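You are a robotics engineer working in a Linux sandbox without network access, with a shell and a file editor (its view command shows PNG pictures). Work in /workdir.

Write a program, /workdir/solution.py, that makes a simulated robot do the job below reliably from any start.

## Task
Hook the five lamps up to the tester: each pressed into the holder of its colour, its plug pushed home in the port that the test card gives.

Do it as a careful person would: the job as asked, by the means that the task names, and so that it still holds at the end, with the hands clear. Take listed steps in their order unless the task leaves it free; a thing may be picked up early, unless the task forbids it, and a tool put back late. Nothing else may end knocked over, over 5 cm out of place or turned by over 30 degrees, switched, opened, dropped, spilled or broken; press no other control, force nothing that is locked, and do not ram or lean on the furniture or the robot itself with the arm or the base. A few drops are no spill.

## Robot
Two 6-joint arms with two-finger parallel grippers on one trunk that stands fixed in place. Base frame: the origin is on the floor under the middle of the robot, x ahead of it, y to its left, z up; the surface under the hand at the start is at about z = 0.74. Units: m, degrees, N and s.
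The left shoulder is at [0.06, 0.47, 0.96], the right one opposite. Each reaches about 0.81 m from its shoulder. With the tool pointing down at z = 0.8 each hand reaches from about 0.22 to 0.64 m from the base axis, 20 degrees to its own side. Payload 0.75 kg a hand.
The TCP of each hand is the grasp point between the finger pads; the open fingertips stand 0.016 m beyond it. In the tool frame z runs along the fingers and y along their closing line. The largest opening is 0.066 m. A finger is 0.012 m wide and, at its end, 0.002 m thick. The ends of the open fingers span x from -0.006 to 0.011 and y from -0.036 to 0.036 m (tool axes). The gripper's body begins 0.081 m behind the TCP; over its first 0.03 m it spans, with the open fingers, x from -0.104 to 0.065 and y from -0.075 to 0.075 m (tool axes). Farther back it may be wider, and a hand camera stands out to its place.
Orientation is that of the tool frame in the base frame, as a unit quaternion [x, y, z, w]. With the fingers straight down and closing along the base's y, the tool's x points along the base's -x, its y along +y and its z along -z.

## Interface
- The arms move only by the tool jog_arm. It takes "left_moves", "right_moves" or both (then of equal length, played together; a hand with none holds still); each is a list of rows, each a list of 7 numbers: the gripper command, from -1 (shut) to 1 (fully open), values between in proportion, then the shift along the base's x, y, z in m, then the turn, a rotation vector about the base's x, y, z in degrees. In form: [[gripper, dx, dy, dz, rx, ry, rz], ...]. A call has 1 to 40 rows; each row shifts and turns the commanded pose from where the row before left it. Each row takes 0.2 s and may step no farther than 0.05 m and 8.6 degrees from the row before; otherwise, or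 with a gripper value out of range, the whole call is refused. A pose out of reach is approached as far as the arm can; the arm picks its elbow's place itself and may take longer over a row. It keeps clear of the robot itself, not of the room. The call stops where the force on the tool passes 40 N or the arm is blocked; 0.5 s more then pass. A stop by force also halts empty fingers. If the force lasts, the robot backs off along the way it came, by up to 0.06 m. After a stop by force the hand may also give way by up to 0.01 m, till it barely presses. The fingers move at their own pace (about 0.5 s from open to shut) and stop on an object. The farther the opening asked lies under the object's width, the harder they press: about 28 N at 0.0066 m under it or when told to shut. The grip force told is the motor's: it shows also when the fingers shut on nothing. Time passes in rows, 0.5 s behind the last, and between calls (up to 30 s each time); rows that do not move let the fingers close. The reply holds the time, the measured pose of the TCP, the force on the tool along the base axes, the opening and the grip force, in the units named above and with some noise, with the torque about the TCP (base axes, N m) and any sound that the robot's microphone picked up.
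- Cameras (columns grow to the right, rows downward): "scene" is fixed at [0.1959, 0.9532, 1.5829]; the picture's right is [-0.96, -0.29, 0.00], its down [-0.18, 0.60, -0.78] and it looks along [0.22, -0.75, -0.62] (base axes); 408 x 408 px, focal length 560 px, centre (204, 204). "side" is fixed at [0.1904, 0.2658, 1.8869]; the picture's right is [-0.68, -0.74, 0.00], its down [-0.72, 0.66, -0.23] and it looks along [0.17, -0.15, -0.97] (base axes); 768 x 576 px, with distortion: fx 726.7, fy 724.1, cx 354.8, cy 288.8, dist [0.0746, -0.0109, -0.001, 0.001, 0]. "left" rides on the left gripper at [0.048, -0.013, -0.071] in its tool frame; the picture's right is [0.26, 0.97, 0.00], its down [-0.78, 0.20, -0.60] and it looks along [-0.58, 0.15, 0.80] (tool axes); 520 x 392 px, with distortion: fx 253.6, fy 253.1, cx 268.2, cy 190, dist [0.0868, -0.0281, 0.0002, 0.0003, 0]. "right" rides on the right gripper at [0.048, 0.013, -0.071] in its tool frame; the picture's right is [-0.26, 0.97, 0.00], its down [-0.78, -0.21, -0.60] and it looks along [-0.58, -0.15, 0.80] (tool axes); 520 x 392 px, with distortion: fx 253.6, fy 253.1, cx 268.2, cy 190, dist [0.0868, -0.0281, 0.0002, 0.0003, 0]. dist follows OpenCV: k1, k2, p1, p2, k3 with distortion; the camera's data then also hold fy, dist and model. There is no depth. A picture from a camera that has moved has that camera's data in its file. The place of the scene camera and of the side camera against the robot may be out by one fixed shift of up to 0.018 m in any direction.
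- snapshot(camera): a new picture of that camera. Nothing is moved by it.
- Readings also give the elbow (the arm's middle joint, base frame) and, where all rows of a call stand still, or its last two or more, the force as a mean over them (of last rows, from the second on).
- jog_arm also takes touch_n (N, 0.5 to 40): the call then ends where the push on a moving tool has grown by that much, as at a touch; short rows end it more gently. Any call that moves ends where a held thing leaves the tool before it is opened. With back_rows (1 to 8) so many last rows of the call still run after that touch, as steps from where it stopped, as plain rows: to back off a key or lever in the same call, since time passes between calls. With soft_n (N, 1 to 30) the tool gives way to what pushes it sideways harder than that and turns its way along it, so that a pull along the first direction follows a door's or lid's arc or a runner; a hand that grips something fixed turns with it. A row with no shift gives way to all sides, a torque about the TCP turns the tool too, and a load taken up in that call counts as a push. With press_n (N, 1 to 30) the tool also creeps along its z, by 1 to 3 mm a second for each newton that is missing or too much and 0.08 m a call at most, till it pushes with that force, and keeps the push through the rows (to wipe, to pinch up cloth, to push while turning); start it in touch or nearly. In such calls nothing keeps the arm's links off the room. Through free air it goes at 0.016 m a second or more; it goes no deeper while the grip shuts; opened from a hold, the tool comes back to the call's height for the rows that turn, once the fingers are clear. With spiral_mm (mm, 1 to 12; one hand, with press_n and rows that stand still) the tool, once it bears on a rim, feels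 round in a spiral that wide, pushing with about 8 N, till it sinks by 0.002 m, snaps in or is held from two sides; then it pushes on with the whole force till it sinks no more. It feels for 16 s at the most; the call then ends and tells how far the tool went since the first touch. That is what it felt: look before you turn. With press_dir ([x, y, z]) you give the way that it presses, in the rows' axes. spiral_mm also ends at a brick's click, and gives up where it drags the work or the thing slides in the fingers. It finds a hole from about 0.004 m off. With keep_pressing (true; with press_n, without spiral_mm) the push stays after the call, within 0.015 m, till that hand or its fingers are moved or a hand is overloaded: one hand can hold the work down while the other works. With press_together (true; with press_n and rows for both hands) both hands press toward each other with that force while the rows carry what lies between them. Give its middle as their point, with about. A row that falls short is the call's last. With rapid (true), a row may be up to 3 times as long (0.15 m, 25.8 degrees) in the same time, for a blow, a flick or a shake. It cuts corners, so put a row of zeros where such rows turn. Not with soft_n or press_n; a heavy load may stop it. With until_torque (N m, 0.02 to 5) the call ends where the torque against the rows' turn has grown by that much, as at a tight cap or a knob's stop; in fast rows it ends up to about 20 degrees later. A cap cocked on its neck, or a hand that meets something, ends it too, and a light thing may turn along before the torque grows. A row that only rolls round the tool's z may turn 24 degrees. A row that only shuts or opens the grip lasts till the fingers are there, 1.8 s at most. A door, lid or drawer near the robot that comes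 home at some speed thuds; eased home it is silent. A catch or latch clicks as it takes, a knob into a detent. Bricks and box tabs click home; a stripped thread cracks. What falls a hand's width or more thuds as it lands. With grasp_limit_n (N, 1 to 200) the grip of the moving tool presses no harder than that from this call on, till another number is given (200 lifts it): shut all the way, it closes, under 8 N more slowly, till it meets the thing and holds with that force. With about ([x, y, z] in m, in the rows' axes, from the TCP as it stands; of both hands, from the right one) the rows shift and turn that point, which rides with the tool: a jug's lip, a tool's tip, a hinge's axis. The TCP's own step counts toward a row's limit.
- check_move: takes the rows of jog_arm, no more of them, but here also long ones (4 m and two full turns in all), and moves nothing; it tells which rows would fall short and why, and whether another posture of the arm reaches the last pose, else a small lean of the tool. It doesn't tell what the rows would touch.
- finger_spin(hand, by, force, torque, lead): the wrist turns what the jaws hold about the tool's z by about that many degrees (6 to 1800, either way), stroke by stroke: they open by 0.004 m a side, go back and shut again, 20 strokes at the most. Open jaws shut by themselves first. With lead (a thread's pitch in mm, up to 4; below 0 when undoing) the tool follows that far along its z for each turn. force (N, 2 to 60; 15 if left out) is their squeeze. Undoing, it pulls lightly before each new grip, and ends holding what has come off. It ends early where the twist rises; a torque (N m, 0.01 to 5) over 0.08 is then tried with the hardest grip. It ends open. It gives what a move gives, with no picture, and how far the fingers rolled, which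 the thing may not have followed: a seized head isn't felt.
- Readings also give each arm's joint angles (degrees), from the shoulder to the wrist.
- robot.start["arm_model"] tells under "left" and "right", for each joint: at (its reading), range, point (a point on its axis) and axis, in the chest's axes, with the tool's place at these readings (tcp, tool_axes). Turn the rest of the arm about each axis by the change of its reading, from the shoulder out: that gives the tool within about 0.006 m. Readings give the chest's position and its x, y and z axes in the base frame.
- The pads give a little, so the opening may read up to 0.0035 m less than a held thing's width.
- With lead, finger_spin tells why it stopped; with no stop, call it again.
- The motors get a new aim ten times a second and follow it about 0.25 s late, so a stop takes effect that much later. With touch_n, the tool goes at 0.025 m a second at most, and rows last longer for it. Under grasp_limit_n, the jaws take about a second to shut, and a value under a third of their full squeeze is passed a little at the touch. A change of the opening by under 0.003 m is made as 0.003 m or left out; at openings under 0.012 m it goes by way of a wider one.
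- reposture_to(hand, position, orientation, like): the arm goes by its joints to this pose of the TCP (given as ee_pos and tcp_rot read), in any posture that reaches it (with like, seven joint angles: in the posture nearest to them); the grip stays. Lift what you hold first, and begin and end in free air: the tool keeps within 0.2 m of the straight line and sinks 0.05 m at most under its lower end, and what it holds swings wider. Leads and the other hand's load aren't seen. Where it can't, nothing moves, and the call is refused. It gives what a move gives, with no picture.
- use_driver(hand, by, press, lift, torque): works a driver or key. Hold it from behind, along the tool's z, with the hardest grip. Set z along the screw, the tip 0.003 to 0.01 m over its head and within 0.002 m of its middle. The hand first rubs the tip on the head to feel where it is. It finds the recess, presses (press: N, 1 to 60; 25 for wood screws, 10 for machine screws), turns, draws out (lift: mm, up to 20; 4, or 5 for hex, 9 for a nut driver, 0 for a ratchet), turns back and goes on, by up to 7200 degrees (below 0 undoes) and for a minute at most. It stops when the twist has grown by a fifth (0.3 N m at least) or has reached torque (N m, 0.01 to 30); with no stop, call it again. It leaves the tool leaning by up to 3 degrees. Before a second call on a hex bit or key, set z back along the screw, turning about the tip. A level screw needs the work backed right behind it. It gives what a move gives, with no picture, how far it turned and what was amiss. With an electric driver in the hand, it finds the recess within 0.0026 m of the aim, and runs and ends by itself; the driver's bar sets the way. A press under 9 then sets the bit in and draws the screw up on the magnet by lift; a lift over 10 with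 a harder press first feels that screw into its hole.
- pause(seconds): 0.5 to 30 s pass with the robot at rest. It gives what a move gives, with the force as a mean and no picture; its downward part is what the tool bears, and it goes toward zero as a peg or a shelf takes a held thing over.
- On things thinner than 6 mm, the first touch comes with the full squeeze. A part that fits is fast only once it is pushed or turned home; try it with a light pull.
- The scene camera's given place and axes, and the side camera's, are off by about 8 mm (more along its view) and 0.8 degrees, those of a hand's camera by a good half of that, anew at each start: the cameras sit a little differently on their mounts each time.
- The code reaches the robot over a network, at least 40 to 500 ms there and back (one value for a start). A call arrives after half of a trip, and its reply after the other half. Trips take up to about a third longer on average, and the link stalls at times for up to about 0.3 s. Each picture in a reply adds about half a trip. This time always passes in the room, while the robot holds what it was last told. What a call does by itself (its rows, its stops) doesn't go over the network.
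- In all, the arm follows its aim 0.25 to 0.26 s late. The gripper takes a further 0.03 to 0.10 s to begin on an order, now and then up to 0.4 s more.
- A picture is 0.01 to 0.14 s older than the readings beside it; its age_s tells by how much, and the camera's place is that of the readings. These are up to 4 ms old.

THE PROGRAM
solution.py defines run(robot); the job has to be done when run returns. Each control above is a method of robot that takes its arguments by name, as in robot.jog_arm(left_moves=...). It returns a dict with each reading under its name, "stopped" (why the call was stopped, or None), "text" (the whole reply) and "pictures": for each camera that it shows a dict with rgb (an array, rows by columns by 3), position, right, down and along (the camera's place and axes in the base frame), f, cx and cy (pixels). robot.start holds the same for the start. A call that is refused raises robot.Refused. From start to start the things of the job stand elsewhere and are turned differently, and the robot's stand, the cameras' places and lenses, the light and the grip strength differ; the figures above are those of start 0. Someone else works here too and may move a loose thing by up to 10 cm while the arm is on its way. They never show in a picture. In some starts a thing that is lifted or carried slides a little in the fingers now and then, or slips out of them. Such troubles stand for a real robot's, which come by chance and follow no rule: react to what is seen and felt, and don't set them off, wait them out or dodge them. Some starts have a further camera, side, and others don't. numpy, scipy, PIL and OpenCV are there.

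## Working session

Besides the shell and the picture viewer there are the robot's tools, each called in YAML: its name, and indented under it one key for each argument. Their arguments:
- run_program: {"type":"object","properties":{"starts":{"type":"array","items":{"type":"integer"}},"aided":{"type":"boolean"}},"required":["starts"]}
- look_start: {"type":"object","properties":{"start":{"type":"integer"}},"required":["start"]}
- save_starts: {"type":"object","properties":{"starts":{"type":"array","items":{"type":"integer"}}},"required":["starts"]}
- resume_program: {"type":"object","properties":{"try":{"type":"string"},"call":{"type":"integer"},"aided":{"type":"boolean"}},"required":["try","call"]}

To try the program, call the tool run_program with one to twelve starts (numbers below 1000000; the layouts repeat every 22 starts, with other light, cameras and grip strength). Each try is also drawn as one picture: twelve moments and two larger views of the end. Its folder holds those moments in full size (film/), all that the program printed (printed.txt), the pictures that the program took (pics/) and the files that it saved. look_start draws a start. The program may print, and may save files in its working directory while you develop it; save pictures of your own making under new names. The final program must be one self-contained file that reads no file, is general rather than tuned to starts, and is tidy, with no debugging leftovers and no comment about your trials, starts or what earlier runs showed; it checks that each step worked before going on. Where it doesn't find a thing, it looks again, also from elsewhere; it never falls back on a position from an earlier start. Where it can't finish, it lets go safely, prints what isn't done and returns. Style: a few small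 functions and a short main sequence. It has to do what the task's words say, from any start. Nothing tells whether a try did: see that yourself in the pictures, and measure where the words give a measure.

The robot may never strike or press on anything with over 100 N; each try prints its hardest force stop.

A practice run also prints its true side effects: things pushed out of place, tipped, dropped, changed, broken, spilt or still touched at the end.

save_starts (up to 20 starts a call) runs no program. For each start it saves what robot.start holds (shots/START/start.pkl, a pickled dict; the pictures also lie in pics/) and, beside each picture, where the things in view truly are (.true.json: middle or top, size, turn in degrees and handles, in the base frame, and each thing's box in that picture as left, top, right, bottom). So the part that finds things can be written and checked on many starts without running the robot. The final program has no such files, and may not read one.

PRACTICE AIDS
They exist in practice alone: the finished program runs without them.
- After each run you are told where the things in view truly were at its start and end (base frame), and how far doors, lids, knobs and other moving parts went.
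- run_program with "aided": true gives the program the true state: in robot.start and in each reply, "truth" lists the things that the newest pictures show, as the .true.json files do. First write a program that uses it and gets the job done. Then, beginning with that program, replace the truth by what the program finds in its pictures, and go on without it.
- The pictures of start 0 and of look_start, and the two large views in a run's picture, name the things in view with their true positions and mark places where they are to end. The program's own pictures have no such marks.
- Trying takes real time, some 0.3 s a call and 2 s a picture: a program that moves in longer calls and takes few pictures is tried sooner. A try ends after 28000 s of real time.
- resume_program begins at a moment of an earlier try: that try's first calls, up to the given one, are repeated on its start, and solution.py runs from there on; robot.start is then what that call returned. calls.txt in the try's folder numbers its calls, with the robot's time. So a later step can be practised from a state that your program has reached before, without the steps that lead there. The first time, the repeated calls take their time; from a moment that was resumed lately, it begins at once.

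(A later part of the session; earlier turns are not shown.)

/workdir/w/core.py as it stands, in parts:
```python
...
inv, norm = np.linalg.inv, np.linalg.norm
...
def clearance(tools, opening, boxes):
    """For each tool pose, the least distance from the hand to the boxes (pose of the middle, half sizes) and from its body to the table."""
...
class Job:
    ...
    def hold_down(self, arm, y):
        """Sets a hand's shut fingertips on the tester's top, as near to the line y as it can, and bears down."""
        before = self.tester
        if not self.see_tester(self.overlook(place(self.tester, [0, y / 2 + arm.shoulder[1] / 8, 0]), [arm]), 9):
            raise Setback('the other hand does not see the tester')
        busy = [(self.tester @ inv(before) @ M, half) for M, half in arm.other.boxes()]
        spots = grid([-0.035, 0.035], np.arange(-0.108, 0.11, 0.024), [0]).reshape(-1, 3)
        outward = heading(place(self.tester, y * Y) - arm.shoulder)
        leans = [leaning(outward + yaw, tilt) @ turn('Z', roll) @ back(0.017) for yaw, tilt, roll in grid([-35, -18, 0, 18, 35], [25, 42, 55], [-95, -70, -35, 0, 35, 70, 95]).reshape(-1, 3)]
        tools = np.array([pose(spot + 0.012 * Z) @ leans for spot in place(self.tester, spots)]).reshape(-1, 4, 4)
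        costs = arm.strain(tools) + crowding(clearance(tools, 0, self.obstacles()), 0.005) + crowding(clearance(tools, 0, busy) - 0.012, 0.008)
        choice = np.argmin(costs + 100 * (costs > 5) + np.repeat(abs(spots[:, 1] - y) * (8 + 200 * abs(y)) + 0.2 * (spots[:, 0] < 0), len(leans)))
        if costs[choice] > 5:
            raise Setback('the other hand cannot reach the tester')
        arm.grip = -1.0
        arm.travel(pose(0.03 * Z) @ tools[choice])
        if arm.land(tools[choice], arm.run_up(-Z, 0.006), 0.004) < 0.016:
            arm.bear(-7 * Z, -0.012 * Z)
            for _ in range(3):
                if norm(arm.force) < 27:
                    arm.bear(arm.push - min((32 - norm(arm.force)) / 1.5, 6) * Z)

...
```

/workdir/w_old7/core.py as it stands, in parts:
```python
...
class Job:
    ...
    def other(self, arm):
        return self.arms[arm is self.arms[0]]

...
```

View /workdir/w/m2.png

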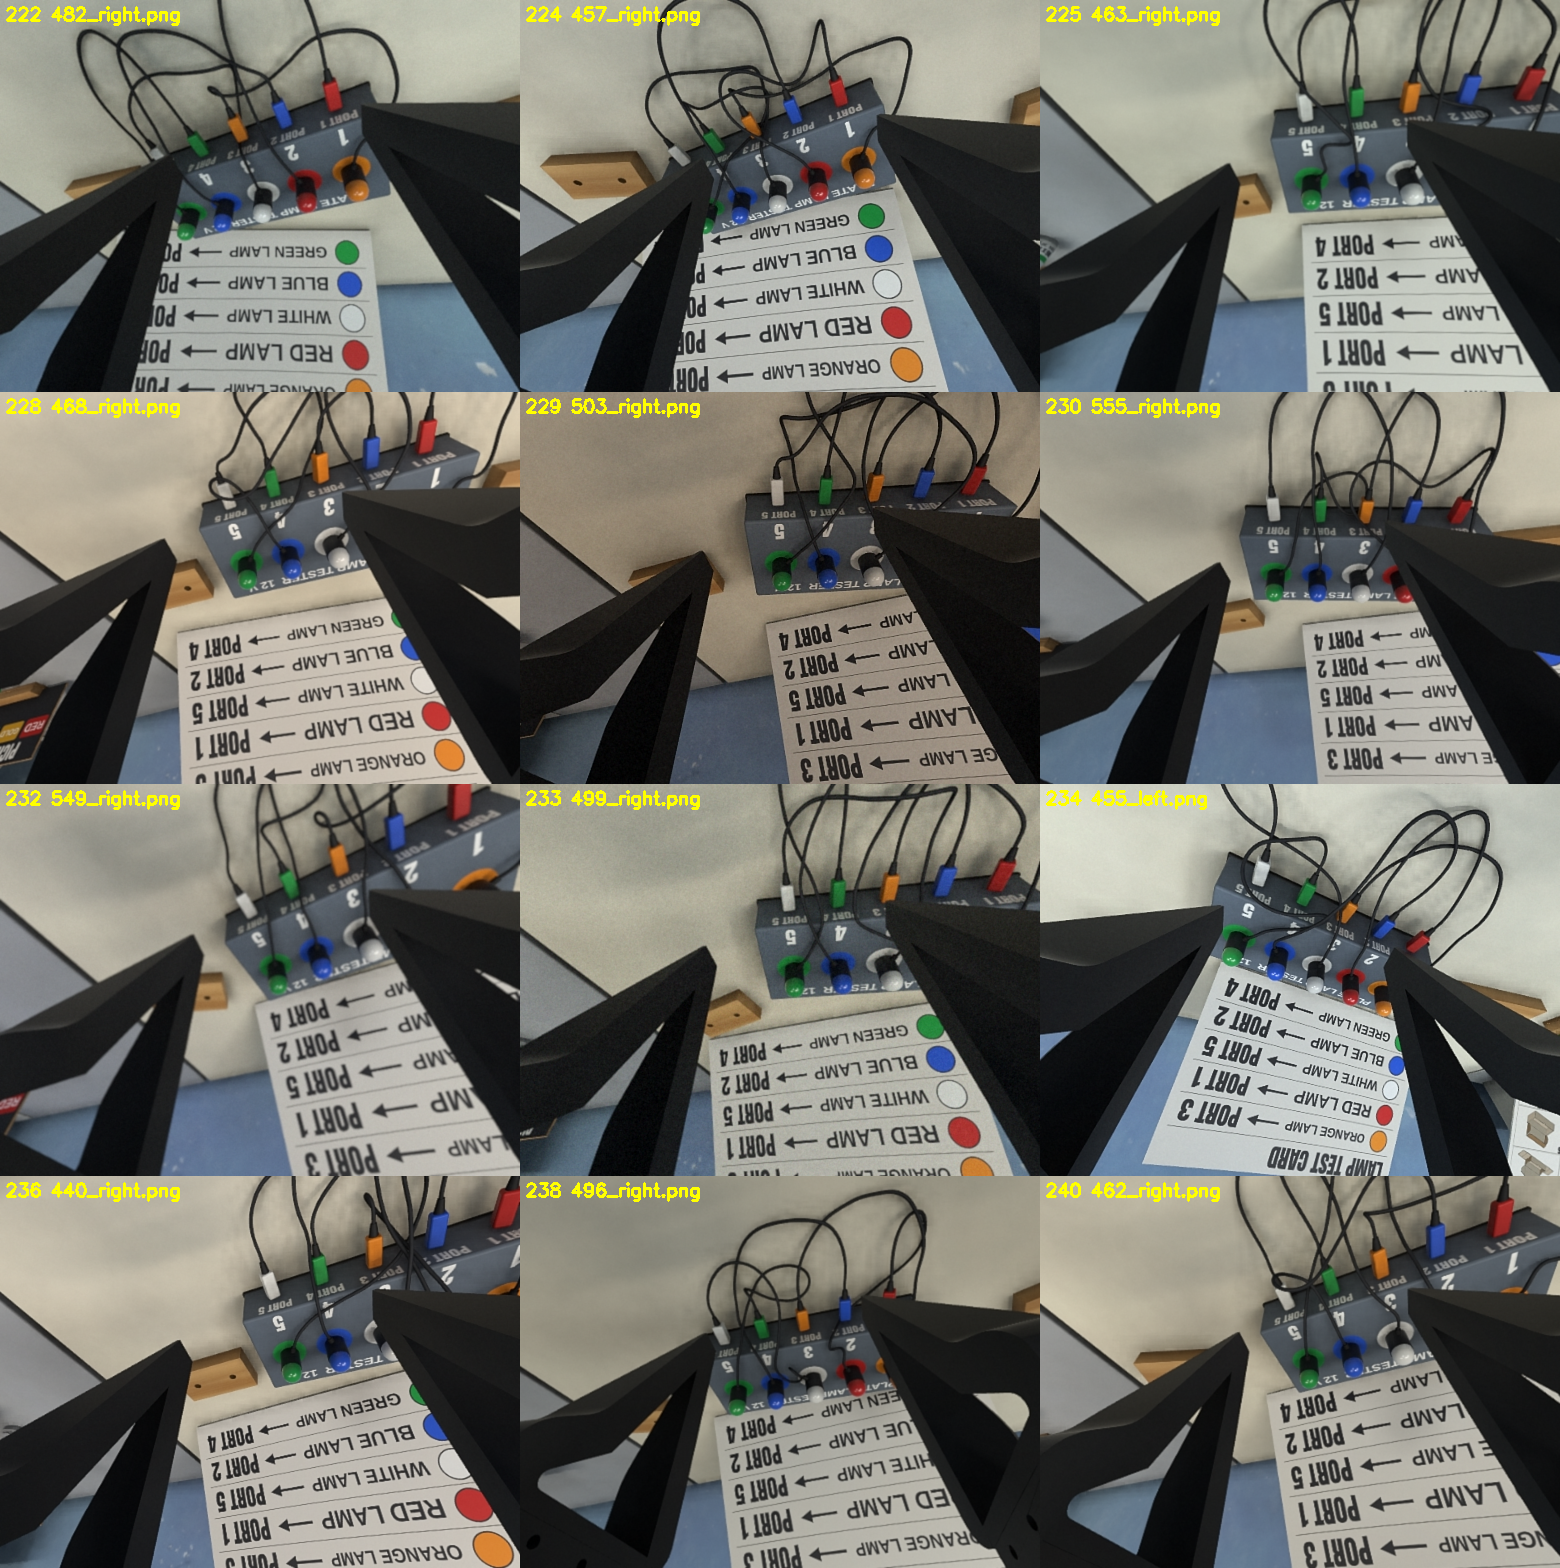

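```bash
cd /workdir && cp solution.py w/good_051.py && sed -n 1,260p w/p1_see.py
```

```text
"""Hooks five lamps up to the tester: each lamp into the holder of its colour, then its plug into the port on the card.

Everything is found with the hand cameras and measured anew by the hand that works on it, because the arms'
readings are only good locally. Poses are 4 x 4 matrices in the base frame. A lamp's or plug's own frame has
its origin where the pin leaves the body, and the pin points along x; a socket's frame is that of the thing at home in it.
"""
import contextlib
import itertools

import cv2
import numpy as np
from scipy.optimize import linear_sum_assignment
from scipy.spatial.transform import Rotation

X, Y, Z = np.eye(3)
inv, norm = np.linalg.inv, np.linalg.norm

TABLE, RACK_TOP, TESTER_TOP, CLEAR = 0.74, 0.762, 0.795, 0.91
PITCH, LEAD, TRAIL, PATIENCE = 0.048, 0.35, 0.32, 3600
PAINT = {'orange': np.array([245, 150, 35.]), 'red': np.array([200, 40, 40.]), 'white': np.array([225, 232, 235.]),
         'blue': np.array([40, 90, 215.]), 'green': np.array([40, 160, 70.])}
PALEST = {'orange': 0.58, 'red': 0.4, 'blue': 0.48, 'green': 0.3}
CASE, DARK, ANY = np.array([85, 98, 118.]), -np.ones(3), np.zeros(3)
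FINGER_HULLS = [np.array(corners) / 1000 for corners in (
    [[9.5, -1, 17], [-3, -1, 17], [9.5, 3, 17], [-25, 6.5, -52], [17, 25, -32], [3.5, 9.5, -68]],
    [[x, y, z] for x, z in ((20, -61.5), (26.5, -50.5), (23.5, -42.5), (16, -38)) for y in (16, 29)],
    [[22, 5.8, -30], [18, 30.5, -38], [14, 34, -107], [22, 9.8, -79], [-55, 7.5, -65]])]


# ---------------------------------------------------------------- geometry

def pose(p=(0, 0, 0), R=np.eye(3)):
    M = np.eye(4)
    M[:3, :3], M[:3, 3] = R, p
    return M


def turn(axes, *degrees):
    return pose(R=Rotation.from_euler(axes, np.squeeze(degrees), degrees=True).as_matrix())


def nudge(x):
    return pose(x[:3], Rotation.from_rotvec(x[3:]).as_matrix())


def gap(A, B):
    """The shift and the rotation vector (base axes) that lead from pose A to pose B."""
    return np.r_[B[:3, 3] - A[:3, 3], Rotation.from_matrix(B[:3, :3] @ A[:3, :3].T).as_rotvec()]


def apart(A, B):
    return norm(A[:3, 3] - B[:3, 3])


def place(M, points):
    return np.asarray(points) @ M[:3, :3].T + M[:3, 3]


def unit(v):
    return v / np.maximum(norm(v, axis=-1, keepdims=True), 1e-12)


def heading(v):
    return np.degrees(np.arctan2(v[1], v[0]))


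def grid(*axes):
    return np.stack(np.meshgrid(*axes, indexing='ij'), -1)


def ramp(value, zero, one):
    return np.clip((value - zero) / (one - zero), 0, 1)


def leaning(yaw, tilt):
    """A tool that points down, with its tip tilted towards the heading yaw and its camera behind."""
    return turn('ZY', yaw, 180 - tilt)


def upright(M):
    return M[2, 0] < -0.7


def back(distance):
    return pose(-distance * Z)


def pointing(p, axis):
    """The pose at p whose x lies along the axis and whose y is level."""
    side = unit(np.cross(Z if abs(axis[2]) < 0.7 else X, axis))
    return pose(p, np.c_[axis, side, np.cross(axis, side)])


# ---------------------------------------------------------------- pictures

def sample(image, uv):
    flat = np.ascontiguousarray(uv, np.float32).reshape(-1, 2)
    rows = np.resize(flat, (len(flat) // 1000 + 1, 1000, 2))
    values = cv2.remap(image, rows, None, cv2.INTER_LINEAR, borderMode=cv2.BORDER_REPLICATE)
    return values.reshape(-1, *image.shape[2:])[:len(flat)].reshape(uv.shape[:-1] + image.shape[2:])


def tint(colour):
    return ANY if colour == 'white' else PAINT[colour] - PAINT[colour].mean()


def likeness(rgb, colour):
    """How much colours look like a paint or like the tester's 'case', from 0 to 1."""
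    grey = rgb.mean(-1)
    hue = rgb - grey[..., None]
    richness = norm(hue, axis=-1) / (grey + 5)
    if colour == 'case':
        return ramp((rgb[..., 2] - rgb[..., 0]) / (grey + 5), -0.03, 0.07) * ramp(richness, 0.55, 0.4) * ramp(grey, 160, 135) * ramp(grey, 40, 60)
    if colour == 'white':
        return ramp(richness, 0.25, 0.15) * ramp(grey, 110, 150)
    return ramp(unit(hue) @ unit(tint(colour)), 0.9, 0.96) * ramp(richness - PALEST[colour], 0, 0.2)


def camera_of(picture):
    return pose(picture['position'], Rotation.from_matrix(np.c_[picture['right'], picture['down'], picture['along']]).as_matrix())


class View:
    """A hand camera's picture, with the camera's pose and the part of it that the fingers leave free."""

    def __init__(self, picture, camera):
        self.rgb = cv2.GaussianBlur(picture['rgb'].astype(np.float32), (0, 0), 0.7)
        self.camera, self.eye = camera, camera[:3, 3]
        self.f = np.array([picture['f'], picture.get('fy', picture['f'])])
        self.centre = np.array([picture['cx'], picture['cy']])
        self.dist = np.array(picture.get('dist', np.zeros(5)), float)
        self.free = np.ones(self.rgb.shape[:2], np.float32)
        self.free[:3] = self.free[-3:] = self.free[:, :3] = self.free[:, -3:] = 0

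    def project(self, points):
        P = place(inv(self.camera), points)
        xy = P[..., :2] / np.maximum(P[..., 2:], 0.005)
        r2 = np.minimum((xy ** 2).sum(-1, keepdims=True), 2.5)
        k1, k2, p1, p2 = self.dist[:4]
        return (xy * (1 + k1 * r2 + k2 * r2 ** 2 + 2 * (xy @ [[p2], [p1]])) + r2 * [p2, p1]) * self.f + self.centre

    def hide(self, corners):
        cv2.fillConvexPoly(self.free, cv2.convexHull(self.project(corners).round().astype(np.int32)), 0)

    def expose(self):
        self.rgb *= np.clip(190 / np.percentile(self.rgb.mean(2)[self.free > 0], 88), 0.6, 1.6)

    def shows(self, colour):
        """The likeness of each pixel to a colour; hidden ones get a low value."""
        return np.where(self.free > 0, likeness(self.rgb, colour), 0.2).astype(np.float32)

    def marks(self):
        """How much each pixel stands out from its surroundings; hidden ones get a middling value."""
        return np.where(self.free > 0, ramp(norm(self.rgb - cv2.blur(self.rgb, (31, 31)), axis=2), 15, 50), 0.4).astype(np.float32)

    def at(self, image, points):
        return sample(image, self.project(points))


# ---------------------------------------------------------------- fitting outlines

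def edge(points, outward, contrast):
    """Outline samples: place, direction, outward direction, and the colour inside less that outside."""
    n = len(points) - 1
    return np.c_[(points[1:] + points[:-1]) / 2, unit(np.diff(points, axis=0)), np.broadcast_to(outward, (n, 3)), np.tile(unit(contrast), (n, 1))]


def line(a, b, outward, n, contrast):
    return edge(np.linspace(a, b, n + 1), outward, contrast)


def arc(centre, radius, a, b, n, contrast, span=180, outward=None):
    t = np.radians(np.linspace(-span, span, n + 1))
    d = np.outer(np.cos(t), a) + np.outer(np.sin(t), b)
    return edge(centre + radius / np.cos((t[1] - t[0]) / 2) * d, d[1:] + d[:-1] if outward is None else outward, contrast)


def outline(view, model, M):
    """The samples of a model at pose M, with their pixels, their normals and whether they are in sight."""
    E = model(place(inv(M), view.eye))
    uv, along, out = (view.project(place(M, E[:, :3] + d)) for d in (0, 1e-4 * E[:, 3:6], 1e-4 * E[:, 6:9]))
    n = unit((along - uv)[:, ::-1] * [1, -1])
    n *= np.where((n * (out - uv)).sum(1) < 0, -1, 1)[:, None]
    return E, uv, n, sample(view.free, uv) > 0.9


def strength(step, contrast):
    """How well a step in colour suits an edge's contrast; a contrast of zero is suited by any step."""
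    return np.where(contrast.any(-1), (step * contrast).sum(-1), norm(3 * step - 2 * step.mean(-1, keepdims=True), axis=-1))


def search(view, model, guess, sigma):
    """The rough pose, as a nudge of the guess, at which the model's outline shows the most contrast."""
    rng = np.random.default_rng(0)
    x, spread = np.zeros(6), np.diag(sigma ** 2)
    shade = np.log(view.rgb + 15) * 60
    size = norm(sigma[:3]) * view.f[0] / max(apart(view.camera, guess), 0.05)
    for reach in np.geomspace(np.clip(size / 2, 3, 12), 2, 5):
        E, _, n, _ = outline(view, model, guess @ nudge(x))
        xs = rng.multivariate_normal(x, spread, 800)
        uv = view.project(place(guess, E[:, :3] @ Rotation.from_rotvec(xs[:, 3:]).as_matrix().transpose(0, 2, 1) + xs[:, None, :3]))
        score = sum(np.clip(strength(sample(shade, uv - k * n) - sample(shade, uv + k * n), E[:, 9:]), -20, 60) for k in (reach, reach / 3))
        best = xs[np.argsort(-(score * sample(view.free, uv)).sum(1))[:40]]
        x, spread = best[:15].mean(0), 1.5 * np.cov(best.T)
    return x


def nearest_edges(view, uv, n, contrast, reach):
    """How far along its normal each sample's edge lies in the picture (pixels), and how steep it is."""
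    s = np.arange(-reach - 1, reach + 1.01, 0.5)
    profile = sample(view.rgb, uv[:, None] + s[:, None] * n[:, None])
    slope = strength(profile[:, :-2] - profile[:, 2:], contrast[:, None]) * np.maximum(130 / (profile.mean((1, 2)) + 20), 1)[:, None]
    a, b, c = slope[:, :-2], slope[:, 1:-1], slope[:, 2:]
    merit = np.where((b >= a) & (b > c), np.minimum(b, 40) * np.exp(-0.5 * (s[2:-2] / reach) ** 2), 0)
    k, i = np.arange(len(uv)), merit.argmax(1)
    a, b, c = a[k, i], b[k, i], c[k, i]
    return s[2:-2][i] + 0.25 * (a - c) / np.minimum(a - 2 * b + c, -1e-6), b * (merit.max(1) > 0)


def refine(view, model, guess, sigma, x):
    """Draws the outline to the nearest edges. Gives the nudge and how many samples found theirs, of how many in sight."""
    for reach in (5, 3, 2, 2):
        E, uv, n, seen = outline(view, model, guess @ nudge(x))
        offset, slope = nearest_edges(view, uv, n, E[:, 9:], reach)
        found = uv + offset[:, None] * n
        trust = np.minimum(slope / 25, 1) * (seen & (slope > 5))

        def miss(x):
            return ((view.project(place(guess @ nudge(x), E[:, :3])) - found) * n).sum(1)

        J = (np.stack([miss(x + d) for d in 1e-5 * np.eye(6)], 1) - miss(x)[:, None]) / 1e-5
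        for _ in range(3):
            r = miss(x)
            w = 2 * trust / (1 + (3.5 * r / reach) ** 2)
            x = x - np.linalg.solve(J.T @ (J * w[:, None]) + np.diag(sigma ** -2), J.T @ (w * r) + x / sigma ** 2)
    return x, int(((trust > 0) & (abs(miss(x)) < 1.2)).sum()), int(seen.sum())


def fit(view, model, guess, sigma, least=0.5):
    """Lays a model's outline on the picture's edges; sigma is the doubt about the guess (mm and degrees, in its own axes).
    Gives the pose, or None if less than the least share of the outline finds an edge, and that share."""
    sigma = np.r_[np.divide(sigma[:3], 1000), np.radians(sigma[3:])]

    def best(*starts):
        return max((refine(view, model, guess, sigma, x) for x in starts), key=lambda result: result[1] - norm(result[0] / sigma) ** 2)
    x = best(np.zeros(6), search(view, model, guess, sigma))[0]
    nearer = 0.07 * np.r_[place(inv(guess), view.eye) - x[:3], 0, 0, 0]
    x, hits, seen = best(x, x + nearer, x - nearer)
    return guess @ nudge(x) if hits >= max(least * seen, 20) else None, hits / (seen + 5)


def finger_model(opening, origin):
    parts = []
    for s in (-1, 1):
        a, b = np.array([[0.0085, s * (opening / 2 + 0.0006), 0.016], [-0.0016, s * (opening / 2 + 0.0003), 0.0152]]) - origin
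        parts += [line(a, b, [0, -s, 1], 8, DARK), line(a, a + [0.0059, s * 0.0136, -0.03], X, 25, DARK),
                  line(b, b + [-0.018, s * 0.005, -0.05], [-1, -s, 0], 25, DARK)]
    return lambda eye: np.vstack(parts)
```

```bash
cd /workdir && sed -n 260,500p w/p1_see.py; cat w/p2_card.py; sed -n 238,252p w/p4_job.py
```

```text
# ---------------------------------------------------------------- the tester

def holder(k):
    """The k-th holder from the left in the tester's frame: the middle of its top, x to its back and y to the left."""
    return pose([0, (2 - k) * PITCH, 0.0016]) @ turn('Y', 90)


def port(k):
    return pose([-0.0565, (2 - k) * PITCH, -0.0288])


def lettering(middle, up, left, right, n):
    """The outline of a block of light print: its two sides and, with n samples each, its top and bottom."""
    sides = [line(middle + y * Y - 0.8 * up, middle + y * Y + 0.8 * up, s * Y, 5, -DARK) for y, s in ((left, 1), (right, -1))]
    return sides + [line(middle + left * Y + s * up, middle + right * Y + s * up, s * up, n, -DARK) for s in (-1, 1)]


def tester_model(colours, in_the_way):
    """The tester's outline, less what is hidden behind some balls (middle and radius, in the tester's frame)."""
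    top = [line([-0.056, -0.125, -0.0542], [-0.056, 0.125, -0.0542], [-1, 0, -1], 60, DARK),
           line([0.0544, -0.125, -0.001], [0.0544, 0.125, -0.001], [1, 0, 1], 30, DARK)]
    front = []
    for k, colour in enumerate(colours):
        middle, narrow = (2 - k) * PITCH * Y, 0.0012 * (k == 0)
        top += [arc(middle, 0.01805, X, Y, 28, PAINT[colour] - CASE), arc(middle + 0.0004 * Z, 0.00425, X, Y, 8, DARK)]
        top += lettering(middle - 0.0423 * X, 0.009 * X, 0.005 - 2.2 * narrow, 1.2 * narrow - 0.0045, 2)
        front += [arc(place(port(k), 0.0011 * X), radius, Y, Z, 12, shade) for radius, shade in ((0.00296, DARK), (0.00416, -DARK))]
        for word in ((0.0171 - narrow, -0.006 - narrow, 6), (-0.0108 - narrow, narrow / 2 - 0.0163, 1)):
            front += lettering(middle + [-0.0554, 0, -0.0096], 0.0058 * Z, *word)

    def model(eye):
        ends = [line([-0.05, s * 0.1292, -0.001], [0.05, s * 0.1292, -0.001], s * Y, 12, DARK) for s in (-1, 1) if s * eye[1] < 0.12]
        ends += [line([-0.054, s * 0.129, -0.005], [-0.054, s * 0.129, -0.046], s * Y, 12, DARK) for s in (-1, 1) if s * eye[1] < 0.12 and eye[0] < -0.08]
        E = np.vstack(top + ends + (front if eye[0] < -0.1 and eye[2] < 0.15 else []))
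        for middle, radius in in_the_way:
            E = E[norm(np.cross(unit(E[:, :3] - eye), middle - eye), axis=1) > radius]
        return E
    return model


ON_DISCS = [arc(holder(k)[:3, 3], 0.013, X, Y, 6, ANY)[:, :3] for k in range(5)]
ON_CASE = grid([-0.017, 0.017], PITCH * np.arange(-2.5, 3), [0]).reshape(-1, 3)


def swing_tester(view, M, colours):
    """The pose M, swung about the camera till most of the discs and of the case lie on their colours."""
    angles = np.radians(np.arange(-14, 14.1, 0.7))
    poses = np.array([view.camera @ nudge(np.r_[0, 0, 0, a, b, 0]) for a in angles for b in angles]) @ inv(view.camera) @ M

    def share(colour, points):
        return view.at(view.shows(colour), points @ poses[:, :3, :3].swapaxes(1, 2) + poses[:, None, :3, 3]).mean(1)
    return poses[np.argmax(sum(map(share, colours, ON_DISCS)) * share('case', ON_CASE))]


def spot_tester(view, colours=None):
    """The pose at which five discs in a row show on the case, and their colours; None if there is none."""
    paints = {colour: view.shows(colour) for colour in PAINT}
    discs = [paints[colour] for colour in colours] if colours else [np.max(list(paints.values()), 0)] * 5
    case = view.shows('case')
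    spots = grid(np.arange(0.28, 0.72, 0.004), np.arange(-0.36, 0.36, 0.004), TESTER_TOP + np.array([-0.01, 0, 0.01])).reshape(-1, 1, 3)
    spots = spots[view.at(cv2.blur(case, (91, 91)), spots)[:, 0] > 0.15]
    best, M = 0.25, None
    for yaw in range(-45, 46, 3) if len(spots) else ():
        R = turn('Z', yaw)
        rings = np.array([view.at(discs[k], spots + place(R, ON_DISCS[k])).mean(1) for k in range(5)])
        score = np.sqrt(rings.mean(0) * rings.min(0)) * view.at(case, spots + place(R, ON_CASE)).mean(1)
        if score.max() > best:
            best, M = score.max(), pose(spots[score.argmax(), 0]) @ R
    if M is None or colours:
        return M, colours
    match = np.array([[view.at(paints[colour], place(M, ON_DISCS[k])).mean() for colour in PAINT] for k in range(5)])
    rows, order = linear_sum_assignment(-match)
    return (M, [list(PAINT)[i] for i in order]) if match[rows, order].min() > 0.45 else (None, None)


# ---------------------------------------------------------------- lamps and plugs

class Thing:
    """A lamp or a plug. PAINTED, BLACK and their surroundings are points with z towards the camera."""

    def __init__(self, colour):
        self.colour, self.name = colour, f'{colour} {type(self).__name__.lower()}'
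        self.pose = self.seat = self.home = None
        self.handled = self.snapped = self.done = False
        self.proud, self.failures = 0, []

    def at_home(self):
        """Whether its pin is in the right socket, however deep."""
        return self.seat is not None and apart(self.seat, self.home) < 0.001

    def swivel(self, axes, *degrees):
        """A turn about the place where the fingers hold it."""
        return pose(self.STATION * X) @ turn(axes, *degrees) @ pose(-self.STATION * X)

    def balls(self):
        """Its body as a row of balls (middle and radius) in the tester's frame, if it sits in a socket."""
        return [] if self.seat is None else [(place(self.seat, x * X), 0.6 * self.WIDTH) for x in np.arange(-0.003, -0.028, -0.008)]

    def box(self, M):
        """The room that it takes up at pose M, with a plug's stiff end of lead: the pose of the middle and the half sizes."""
        return M @ pose(-self.LENGTH / 2 * X), np.array([self.LENGTH, self.WIDTH, self.WIDTH]) / 2

    def looks(self, view, spots, axis, paint):
        """How well the picture suits this thing with its painted part at each of the spots."""
        towards = view.eye - spots
        up = unit(towards - np.outer(towards @ axis, axis))
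        frames = np.stack([np.broadcast_to(axis, up.shape), np.cross(up, axis), up], 1)

        def values(image, points):
            return view.at(image, spots[:, None] + (points - self.MIDDLE).reshape(-1, 3) @ frames)
        painted, beside = values(view.rgb, self.PAINTED).mean(1, keepdims=True), values(view.rgb, self.BY_PAINTED)
        distinct = ramp(norm(beside - painted, axis=2), 10, 30) * ramp(beside.max(2), 40, 70)
        dark = ramp(values(view.rgb, self.BLACK).mean((1, 2)) / (values(view.rgb, self.BY_BLACK).mean((1, 2)) + 1), 0.85, 0.3)
        alike = values(paint, self.PAINTED).mean(1) - 0.8 * (self.colour != 'white') * values(paint, self.BY_PAINTED).mean(1)
        return np.maximum(alike, 0) ** 2 * distinct.mean(1) ** 2 * dark * values(view.free, self.BLACK).min(1)

    def candidates(self, view, allowed):
        """The likeliest poses of this thing in the picture."""
        paint, grey, found = view.shows(self.colour), view.rgb.mean(2), []
        black = ((grey < 0.6 * cv2.blur(grey, (31, 31))) * view.free).astype(np.float32)
        for level, axes in self.RESTS:
            spots = grid(np.arange(0.15, 0.75, 0.002), np.arange(-0.58, 0.58, 0.002), [level])[:, :, 0]
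            by_black = cv2.dilate(view.at(black, spots), np.ones((23, 23))) > 0.5
            spots = spots[by_black & (view.at(cv2.blur(paint, (3, 3)), spots) > 0.7)]
            spots = spots[allowed(spots, level)]
            if len(spots):
                scores = np.array([self.looks(view, spots, axis, paint) for axis in axes])
                for _ in range(3):
                    a, i = np.unravel_index(scores.argmax(), scores.shape)
                    found.append((scores[a, i], pointing(spots[i], axes[a]) @ pose(-self.MIDDLE)))
                    scores[:, norm(spots - spots[i], axis=1) < 0.02] = 0
        return [M for score, M in sorted(found, key=lambda item: -item[0])[:4] if score > 0.05]

    def locate(self, view, guess, sigma):
        return fit(view, self.model, guess, sigma)

    def measure(self, view, guess, sigma):
        """This thing's pose near the guess, or None if its outline or its colour doesn't show there, and how sure that is (about 1 is sure)."""
        M, share = self.locate(view, guess, sigma)
        if M is not None:
            skin = self.MIDDLE + 0.4 * self.WIDTH * unit(place(inv(M), view.eye) * [0, 1, 1]) + np.outer([-0.006, -0.002, 0.002], X)
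            if likeness(view.at(view.rgb, place(M, skin)) * 1.3, self.colour).max() > 0.3:
                return M, share + 0.4 * self.looks(view, place(M, [self.MIDDLE]), M[:3, 0], view.shows(self.colour))[0]
        return None, 0

    def grip(self, angle, lying):
        """The tool's pose in this thing's frame, with the pads on its axis, or as much higher as the table demands."""
        G = pose(self.STATION * X) @ leaning(0, angle) @ pose([-0.0025, 0, -0.01])
        up = np.sign(np.cos(np.radians(angle)))
        lowest = (up * place(G, [[0.011, 0, 0.018], [-0.006, 0, 0.018]])[:, 2]).min()
        return pose(lying * up * max(0.002 - self.WIDTH / 2 - lowest, 0) * Z) @ G


LEVEL_AXES = [turn('Z', yaw)[:3, 0] for yaw in range(0, 360, 12)]


class Lamp(Thing):
    WIDTH, WIDEST, LENGTH, PIN, ENTERED, STATION, BEST_AIM = 0.021, 0.023, 0.038, 0.0137, 0.0045, -0.017, -1.0
    ANGLES = {110: 0.15, 115: 0, 120: 0, 125: 0.03, 130: 0.08, 135: 0.15, 140: 0.25, 145: 0.4, 150: 0.6, 165: 50, 180: 50, 195: 50}
    MIDDLE = -0.029 * X
    PAINTED = grid([-0.033, -0.028], [-0.004, 0, 0.004], [0.005])
    BY_PAINTED = np.r_[grid([-0.034, -0.027], [-0.016, 0.016], [0]).reshape(-1, 3), [[-0.047, 0, 0]]]
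    BLACK = grid([-0.015, -0.009, -0.004], [-0.006, 0, 0.006], [0.009])
    BY_BLACK = grid([-0.015, -0.006], [-0.016, 0.016], [0])
    RESTS = [(RACK_TOP + 0.029, [-Z]), (TESTER_TOP + 0.029, [-Z]), (TABLE + 0.0105, LEVEL_AXES), (TESTER_TOP + 0.0105, LEVEL_AXES)]

    def locate(self, view, guess, sigma):
        """The lead leaves a lamp along -z; on one that lies, that is the side which shows darker."""
        M, share = super().locate(view, guess if upright(guess) else pointing(guess[:3, 3], guess[:3, 0]), sigma)
        if M is None or upright(M):
            return M, share
        stub = grid([-0.0075, -0.0055], [0], [-0.013, -0.016, -0.019])
        return min((M @ turn('X', roll) for roll in (-90, 90)), key=lambda M: view.at(view.rgb, place(M, stub)).mean()), share

    def model(self, eye):
        body, dome, neck, crown = 0.0102, 0.00955, -0.02255 * X, -0.02755 * X
        a, glass = unit(eye * [0, 1, 1]), tint(self.colour) if norm(eye) > 0.15 else ANY    # from near by, the dome mirrors the gripper
        b, half = np.cross(a, X), np.arccos(min(body / norm(eye[1:]), 1))
        parts = [arc(0 * X, body, a, b, 20, DARK, np.degrees(half), a + X), arc(neck, dome, a, b, 20, PAINT[self.colour], np.degrees(half), a + X)]
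        for s in (-1, 1):
            d = a * np.cos(half) + s * b * np.sin(half)
            parts += [line(body * d, body * d + neck, d, 12, DARK), line(dome * d + neck, dome * d + crown, d, 4, glass)]
        if eye[0] > 0.02:
            parts += [line(0.002 * X + 0.003 * d, 0.012 * X + 0.003 * d, d, 8, ANY) for d in (b, -b)]
            parts[0] = arc(0 * X, body, -a, b, 20, DARK, 180 - np.degrees(half))
        e = eye - crown
        k = min(dome / norm(e), 0.9)
        return np.vstack(parts + [arc(crown + k * k * e, dome * np.sqrt(1 - k * k), np.cross(unit(e), b), b, 24, glass, 85)])


class Plug(Thing):
    WIDTH, WIDEST, LENGTH, PIN, ENTERED, STATION, BEST_AIM = 0.012, 0.0165, 0.05, 0.009, 0.0022, -0.017, 0.2
    ANGLES = {20: 0.2, 25: 0.03, 30: 0, 35: 0.2, 40: 0.6, 10: 50, 0: 50, -15: 50, 170: 50, 180: 50, 195: 50, 210: 50}
    MIDDLE = -0.013 * X
    PAINTED = grid([-0.021, -0.016, -0.01, -0.005], [-0.003, 0.003], [0.004])
    BY_PAINTED = np.r_[grid([-0.02, -0.013, -0.006], [-0.013, 0.013], [0]).reshape(-1, 3), [[0.015, 0, 0], [0.019, 0, 0]]]
    BLACK = np.r_[grid([-0.031, -0.034], [-0.0015, 0.0015], [0.001]).reshape(-1, 3), [[-0.039, 0, 0], [-0.043, 0, 0]]]
    BY_BLACK = grid([-0.04, -0.033], [-0.009, 0.009], [0])
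    RESTS = [(TABLE + 0.006, LEVEL_AXES), (TESTER_TOP + 0.006, LEVEL_AXES)]

    def locate(self, view, guess, sigma):
        """A loose plug may lie on an edge or stand on its nose, which shows only from near by. Its roll is left out, as the fingers undo it."""
        M, share = super().locate(view, guess, sigma)
        if self.seat is not None:
            return M, share
        pitch = -np.degrees(np.arcsin(guess[2, 0]))
        for pitch, roll in itertools.product((pitch, 30 * (pitch < 15)), (0, 45)) if apart(view.camera, guess) < 0.25 else ():
            if share < 0.82:
                attitude = pose(place(guess, self.MIDDLE)) @ turn('ZYX', heading(guess[:3, 0]), pitch, roll) @ pose(-self.MIDDLE)
                M, share = max((M, share), super().locate(view, attitude, [4, 4, 5, 8, 6, 8]), key=lambda item: item[1] + 0.03 * (item[0] is M))
        return M if M is None else pointing(M[:3, 3], M[:3, 0]), share

    def model(self, eye):
        half, rounding, pin = np.array([0.0114, 0.0044, 0.0044]), 0.0015, 0.00225
        eye, parts = eye - self.MIDDLE, []
        for d, corner in itertools.product(np.eye(3), itertools.product((-1, 1), repeat=3)):
            if d @ corner > 0 and (1 - d) @ (eye * corner > half) == 1:
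                middle = (1 - d) * corner * half
                out = unit(np.cross(d, eye - middle))
                middle += rounding * out * np.sign(out @ middle)
                before_case = self.colour == 'white' and middle[0] > 0.01 and norm(eye) < 0.11
                parts.append(line(middle - half * d, middle + half * d, middle, 16 if d[0] else 7, -DARK if before_case else tint(self.colour)))
        up = unit(eye * [0, 1, 1])
        side = np.cross(X, up)
        for d in (side, -side):
            parts += [line(-0.013 * X + 0.0039 * d, -0.023 * X + 0.0025 * d, d, 10, DARK), line(0.013 * X + pin * d, 0.0205 * X + pin * d, d, 6, ANY)]
        parts.append(arc(0.0205 * X, pin, np.cross(unit(eye - 0.0205 * X), side), side, 6, ANY, 80))
        if eye[0] < -0.013:
            parts.append(arc(-0.013 * X, 0.0039, up, side, 10, -PAINT[self.colour], 80, up + X))
        E = np.vstack(parts)
        spans = np.sort((np.array([-half, half])[:, None] - eye) / (E[:, :3] - eye + 1e-12), axis=0)
        E[:, :3] += self.MIDDLE
        return E[spans[0].max(1) > np.minimum(spans[1].min(1), 1)]


# ---------------------------------------------------------------- the card

DIGITS = """
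..####  .####.  .####.  ...##.  ######
######  ##..##  ##..##  ..###.  ##....
######  ##..##  ##..##  ..###.  ##....
...###  ....##  ....##  .####.  #####.
...###  ...###  ..###.  .#.##.  ##..##
...###  ..###.  ....##  ##.##.  ....##
...###  .###..  ##..##  ######  ##..##
...###  ###...  ##..##  ######  ##..##
...###  ######  .####.  ...##.  .####.
"""


def card_face(view, tester, yaw):
    """The picture as if taken square on to a card that leans behind the tester, a pixel to the millimetre, and where it is not hidden."""
    M = pose([tester[0, 3] + 0.135, tester[1, 3], TABLE]) @ turn('ZY', yaw, 30)
    uv = view.project(place(M, grid([0], np.arange(0.4, -0.4, -0.001), np.arange(0.4, -0.08, -0.001))[0].swapaxes(0, 1)))
    return sample(view.rgb, uv), sample(view.free, uv) > 0.9


def blobs(mask):
    _, labels, stats, middles = cv2.connectedComponentsWithStats(mask.astype(np.uint8))
    return [(*stats[i], middles[i], labels[y:y + h, x:x + w] == i) for i, (x, y, w, h, area) in enumerate(stats) if i and area > 40]


def column_error(points, rows):
    """How far points are from standing in these rows of an evenly spaced column, as a share of the spacing."""
    slope, start = np.polyfit(rows, points, 1)
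    return norm(points - start - np.outer(rows, slope), axis=1).max() / norm(slope) if 30 < slope[1] < 90 and abs(slope[0]) < 0.6 * slope[1] else 1


def read_dots(face, seen):
    """The colours of the rows from the top down, or None. The white dot is told by the place that the others leave for it."""
    paper, dots = (likeness(face * 1.3, 'white') > 0.5) | ~seen, []
    for colour in PALEST:
        rounds = [(middle, colour) for x, y, w, h, area, middle, _ in blobs((likeness(face, colour) > 0.5) & seen)
                  if 15 < min(w, h) and max(w, h) < 65 and area > 0.65 * w * h and paper[[y, y, y + h - 1, y + h - 1], [x, x + w - 1] * 2].sum() > 2]
        dots += rounds[:1]
    if len(dots) < 4:
        return None
    dots.sort(key=lambda dot: dot[0][1])
    points, colours = np.array([dot[0] for dot in dots]), [dot[1] for dot in dots]
    for white in range(5):
        rows = np.delete(np.arange(5), white)
        x, y = np.polyval(np.polyfit(rows, points, 1), white).round().astype(int)
        patch = np.s_[max(y - 8, 0):y + 9, max(x - 8, 0):x + 9]
        if column_error(points, rows) < 0.15 and paper[patch].mean() > 0.9:
            return colours[:white] + ['white'] + colours[white:] if seen[patch].any() else None


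def read_digits(face, seen):
    """How sure the reading is, and the port numbers from the top down: the last glyph of each row, matched with the digits."""
    grey = face.mean(2)
    ink = (grey < 0.55 * cv2.blur(cv2.dilate(grey, np.ones((31, 31))), (15, 15))) | ~seen
    shapes = np.array([[[c == '#' for c in word] for word in row.split()] for row in DIGITS.strip().split('\n')], np.float32).swapaxes(0, 1)
    shapes = unit((shapes - shapes.mean((1, 2), keepdims=True)).reshape(5, -1))
    glyphs = []
    for x, y, w, h, _, middle, mask in blobs(ink):
        band = ink[y + h // 4:y + h - h // 4]
        if 15 < h < 55 and 0.2 * h < w < 0.9 * h and x > h and band[:, x - h:x].mean() > 0.1 and not band[:, x + w:x + w + h // 3].any():
            small = cv2.resize(mask.astype(np.float32), (6, 9), interpolation=cv2.INTER_AREA).ravel()
            glyphs.append((np.array([x + w, y + h / 2]), shapes @ unit(small - small.mean())))
    best = (0, None)
    for five in itertools.combinations(sorted(sorted(glyphs, key=lambda g: -g[1].max())[:12], key=lambda g: g[0][1]), 5):
        if column_error(np.array([g[0] for g in five]), np.arange(5)) < 0.2:
            match = np.array([g[1] for g in five])
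            rows, digits = linear_sum_assignment(-match)
            best = max(best, (match[rows, digits].min(), list(digits)), key=lambda item: item[0])
    return best
            if (digits if side < 0 else colours) is None:
                view = self.overlook(self.tester[:3, 3] + [ahead, side, 0], distance=0.22)
                faces = [card_face(view, self.tester, yaw) for yaw in (0, -10, 10, -20, 20)]
                sure, reading = max((read_digits(*face) for face in faces), key=lambda item: item[0])
                digits = digits or (reading if sure > 0.45 else None)
                colours = colours or next(filter(None, (read_dots(*face) for face in faces)), None)
        if not (colours and digits):
            raise Setback('the test card could not be read')
        return dict(zip(colours, digits))

    def see_seated(self, view, thing):
        """Tells whether the thing shows in its socket, and notes whether it is all the way home there."""
        seat = self.tester @ thing.seat
        M, _ = thing.measure(view, seat, [4, 1.5, 1.5, 4, 4, 4])
        if M is not None:
```

```bash
cd /workdir && cat w/t73.py; cat w/ls.py; ls runs | tail -40 | tr '\n' ' '; df -h . | tail -1; grep -n "cannot reach" runs/04[3-9]*/log.txt runs/039*/log.txt runs/037*/log.txt | cut -c1-200
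```

```text
from off import *
def cases(pat):
  for run in runs(pat):
    F=fits(run); n=0; last={}
    for l in open(f'/workdir/runs/{run}/log.txt'):
        t=l[10:].strip()
        if t.startswith('#'): n=int(t.split()[0][1:]); last[t.split()[2]]=n
        if t.startswith('mount ='): c=int(l[:4]); name=t.split()[-2]
        if t.startswith('hold_down') and '->' not in t:
            side=t.split()[1]; y=float(t.split()[3])/1000
            job=pickle.load(open(f'/workdir/runs/{run}/state_{c}.pkl','rb')); arm=job.arms[side=='right']; o=arm.other
            m=last[o.side]; o.pose=pickle.load(open(f'/workdir/runs/{run}/looks/{m:03d}.pkl','rb'))['tool']; o.joints=q=o.solve(o.pose[None])[0]
            M=np.eye(4)
            for a,p,d in list(zip(o.axes,o.points,q-o.zero))[:2]: R=Rotation.from_rotvec(a*d).as_matrix(); M=M@pose(p-R@p,R)
            o.elbow=place(M,o.points[2])
            T=lambda k:max([x for x in F if x[0]==k and x[1]=='tester'],key=lambda x:x[5],default=[None]*6)[4]
            if T(n+1) is None or T(m) is None: continue
            yield run,name,job,arm,y,T(m),T(n+1)
if __name__=='__main__':
  for run,name,job,arm,y,T0,T1 in cases(sys.argv[1]):
    busy=[(inv(T0)@M,h) for M,h in arm.other.boxes()]; job.tester=T1; self=job
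    for t in job.things:
        if t.seat is not None: t.pose=T1@t.seat
    spots = grid([-0.035, 0.035], np.arange(-0.108, 0.11, 0.024), [0]).reshape(-1, 3)
    outward = heading(place(self.tester, y * Y) - arm.shoulder)
    L=grid([-35,-18, 0, 18,35], [25, 42, 55], [-95,-70, -35, 0, 35,70, 95]).reshape(-1, 3)
    leans = [leaning(outward + yaw, tilt) @ turn('Z', roll) @ back(0.017) for yaw, tilt, roll in L]
    tools = np.array([pose(spot + 0.012 * Z) @ leans for spot in place(self.tester, spots)]).reshape(-1, 4, 4)
    a,b,c=arm.strain(tools), crowding(clearance(tools, 0, self.obstacles()), 0.005), clearance(inv(self.tester) @ tools, 0, busy)
    costs=a+b+crowding(c - 0.012, 0.008); d=np.repeat(abs(spots[:, 1] - y),len(leans))
    i = np.argmin(costs + d * (8 + 200 * abs(y)) + np.repeat(0.2 * (spots[:, 0] < 0), len(leans)))
    j = np.argmin(costs + 100*(costs>4)+ d * (8 + 200 * abs(y)) + np.repeat(0.2 * (spots[:, 0] < 0), len(leans)))
    f=lambda i:f'{a[i]:.1f}+{b[i]:.1f}+({c[i]*1000:.0f}mm) d{d[i]*1000:.0f} x{spots[i//len(leans),0]*1000:.0f} {L[i%len(leans)]}'
    if abs(y)>.04 and y*arm.shoulder[1]>0: print(run[9:],name[0],arm.side[0],int(y*1000),ps(T1),f(i),'|',f(j) if j!=i else '')
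"""ls.py RUN [from to]: one line per mount"""
import sys,glob,re
for d in sorted(glob.glob('/workdir/runs/'+sys.argv[1])):
  a,b=(int(sys.argv[2]),int(sys.argv[3])) if len(sys.argv)>3 else (0,99999); print('\n##',d[-11:],end=''); n=''; last=None
  for l in open(d+'/log.txt'):
    try: c=int(l[:4])
    except ValueError: print(l.rstrip()); continue
    t=re.sub(' +',' ',l[10:].strip()); o=None
    if t.startswith('#'): n=t.split()[0]
    if not a<=c<=b: continue
    w=t.split()
    if t.startswith('mount ='): o=f'\n{c}{n} {w[2]} {w[3]}:'
    elif t.startswith('approach'): g=re.search(r'goal \((-?\d+),(-?\d+)',t); o=f"{w[2][0].upper()}{float(w[4]):.1f}/{w[6]}"+('>tab' if int(g[1])<-100 else f'>{3-round(int(g[2])/48)}')
    elif t.startswith('push'): o=w[1]+w[2][:-3]
    elif t.startswith('laid'): o='LAID'
    elif t.startswith('poke MISS'): o=n+'miss'
    elif 'stopped in' in t: o=n+'STOP'
    elif 'heard' in t and 'heard: snap' not in t: o=n+t[t.index('heard')+7:][:8].upper()
    elif 'NOT FOUND' in t: o='NOTFOUND'
    elif 'SETBACK' in t: o=n+'!'+' '.join(w[-3:])+';'
    elif 'out of reach' in t: o='body' if 'body' in t else 'reach'; o=None if last==o else o
    elif t.startswith(('check ->','cpu','Traceback','ABORT','PRINT Not','PRINT All')): o='\n'+str(c)+' '+t
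    if o: print(o,end=' '); last=o
039_start144 039_start145 039_start146 039_start151 039_start152 039_start153 040_start144 041_start144 042_start144 043_start158 043_start159 043_start162 043_start163 043_start164 043_start166 043_start167 043_start168 043_start170 043_start172 043_start174 043_start175 044_start163 045_start163 046_start163 047_start163 048_start172 049_start163 050_start163 051_start222 051_start224 051_start225 051_start228 051_start229 051_start230 051_start232 051_start233 051_start234 051_start236 051_start238 051_start240 /dev/vda        252G  9.6G   72G  12% /
runs/043_start158/log.txt:498: 345   725     !! SETBACK the other hand cannot reach the tester
runs/043_start164/log.txt:184:  77   197     !! SETBACK the other hand cannot reach the tester
runs/043_start166/log.txt:196:  82   193     !! SETBACK the other hand cannot reach the tester
runs/039_start142/log.txt:230: 109   275     !! SETBACK the other hand cannot reach the tester
runs/039_start142/log.txt:255: 129   317    !! SETBACK the other hand cannot reach the tester
runs/039_start144/log.txt:182:  90   199     !! SETBACK the other hand cannot reach the tester
```

```bash
cd /workdir/w && python3 - <<'E'
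s=open('t73.py').read()
s=s.replace("busy=[(inv(T0)@M,h)","busy=[(T1@inv(T0)@M,h)").replace("clearance(inv(self.tester) @ tools, 0, busy)","clearance(tools, 0, busy)").replace("100*(costs>4)","100*(costs>5)")
s=s.replace("f(j) if j!=i else '')","f(j) if j!=i else '','| min',f(costs.argmin()), 'push z',(inv(T0)@arm.other.pose)[:3,2].round(2))")
s=s.replace("abs(y)>.04","abs(y)>.06")
open('t73.py','w').write(s)
E
python3 t73.py '043*'; python3 t73.py '039*'
```

```text
158 r l 96 (477,-151,787 h4 e1) 0.8+0.2+(5mm) d12 x35 [-35  42 -70] |  | min 0.8+0.2+(5mm) d12 x35 [-35  42 -70] push z [ 0.3   0.02 -0.95]
159 w r -96 (436,-13,804 h-8 e1) 0.1+0.1+(26mm) d12 x35 [35 55 95] |  | min 0.1+0.1+(26mm) d12 x35 [35 55 95] push z [ 0.43 -0.31 -0.85]
162 r l 96 (470,-116,802 h-4 e2) 0.5+0.1+(18mm) d12 x35 [-35  55 -95] |  | min 0.5+0.1+(18mm) d12 x35 [-35  55 -95] push z [ 0.5   0.14 -0.86]
164 r l 96 (482,-163,781 h-9 e1) 3.1+0.5+(7mm) d12 x35 [-35  55 -70] |  | min 3.1+0.5+(7mm) d12 x35 [-35  55 -70] push z [ 0.34  0.   -0.94]
166 r l 96 (595,-160,819 h17 e-3) 2.0+0.2+(-5mm) d12 x35 [-18  55 -70] |  | min 2.0+0.2+(-5mm) d12 x35 [-18  55 -70] push z [ 0.31 -0.   -0.95]
167 r l 96 (442,-28,798 h-13 e0) 0.2+0.1+(21mm) d12 x35 [-35  55 -95] |  | min 0.2+0.1+(21mm) d12 x35 [-35  55 -95] push z [ 0.45  0.32 -0.84]
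167 w r -96 (443,-20,796 h-10 e1) 0.1+0.1+(22mm) d12 x35 [35 55 95] |  | min 0.1+0.1+(22mm) d12 x35 [35 55 95] push z [ 0.37 -0.15 -0.92]
168 w r -96 (502,54,794 h-10 e-1) 0.3+0.1+(20mm) d12 x35 [35 55 95] |  | min 0.3+0.1+(20mm) d12 x35 [35 55 95] push z [ 0.39 -0.15 -0.91]
170 w r -96 (419,18,796 h3 e1) 0.1+0.1+(26mm) d12 x35 [35 55 95] |  | min 0.1+0.1+(26mm) d12 x35 [35 55 95] push z [ 0.42 -0.31 -0.86]
172 r l 96 (525,-51,819 h-0 e1) 0.4+0.1+(26mm) d12 x35 [-35  55 -95] |  | min 0.4+0.1+(26mm) d12 x35 [-35  55 -95] push z [ 0.5   0.3  -0.81]
174 r l 96 (495,-141,792 h2 e-0) 0.8+0.2+(23mm) d12 x35 [-35  55 -70] |  | min 0.8+0.2+(23mm) d12 x35 [-35  55 -70] push z [ 0.5  -0.01 -0.87]
175 r l 96 (506,4,792 h1 e1) 0.2+0.1+(21mm) d12 x35 [-35  42 -95] |  | min 0.2+0.1+(21mm) d12 x35 [-35  42 -95] push z [ 0.48  0.3  -0.82]
136 r l 96 (477,-150,788 h4 e1) 0.7+0.2+(19mm) d12 x35 [-35  55 -70] |  | min 0.7+0.2+(19mm) d12 x35 [-35  55 -70] push z [ 0.44 -0.   -0.9 ]
137 r l 96 (433,-13,793 h-7 e2) 0.2+0.1+(32mm) d12 x35 [-35  42 -95] |  | min 0.2+0.1+(32mm) d12 x35 [-35  42 -95] push z [ 0.57  0.31 -0.76]
137 w r -96 (435,-12,805 h-8 e1) 0.1+0.1+(20mm) d12 x35 [35 55 95] |  | min 0.1+0.1+(20mm) d12 x35 [35 55 95] push z [ 0.43 -0.29 -0.86]
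140 r l 96 (469,-116,801 h-5 e2) 0.5+0.1+(19mm) d12 x35 [-35  55 -95] |  | min 0.5+0.1+(19mm) d12 x35 [-35  55 -95] push z [ 0.48  0.15 -0.87]
142 r l 96 (483,-164,781 h-9 e1) 3.3+0.7+(12mm) d12 x35 [-35  55 -70] |  | min 3.3+0.7+(12mm) d12 x35 [-35  55 -70] push z [ 0.38  0.02 -0.93]
144 r l 96 (594,-162,818 h17 e-3) 2.0+0.2+(1mm) d12 x35 [-18  55 -70] |  | min 2.0+0.2+(1mm) d12 x35 [-18  55 -70] push z [ 0.4  -0.   -0.92]
151 r l 96 (502,-37,793 h-12 e-2) 0.4+0.2+(33mm) d12 x35 [-35  55 -95] |  | min 0.4+0.2+(33mm) d12 x35 [-35  55 -95] push z [ 0.49  0.42 -0.76]
152 r l 96 (494,-141,792 h2 e-0) 0.8+0.2+(21mm) d12 x35 [-35  55 -70] |  | min 0.8+0.2+(21mm) d12 x35 [-35  55 -70] push z [ 0.49  0.   -0.87]
```

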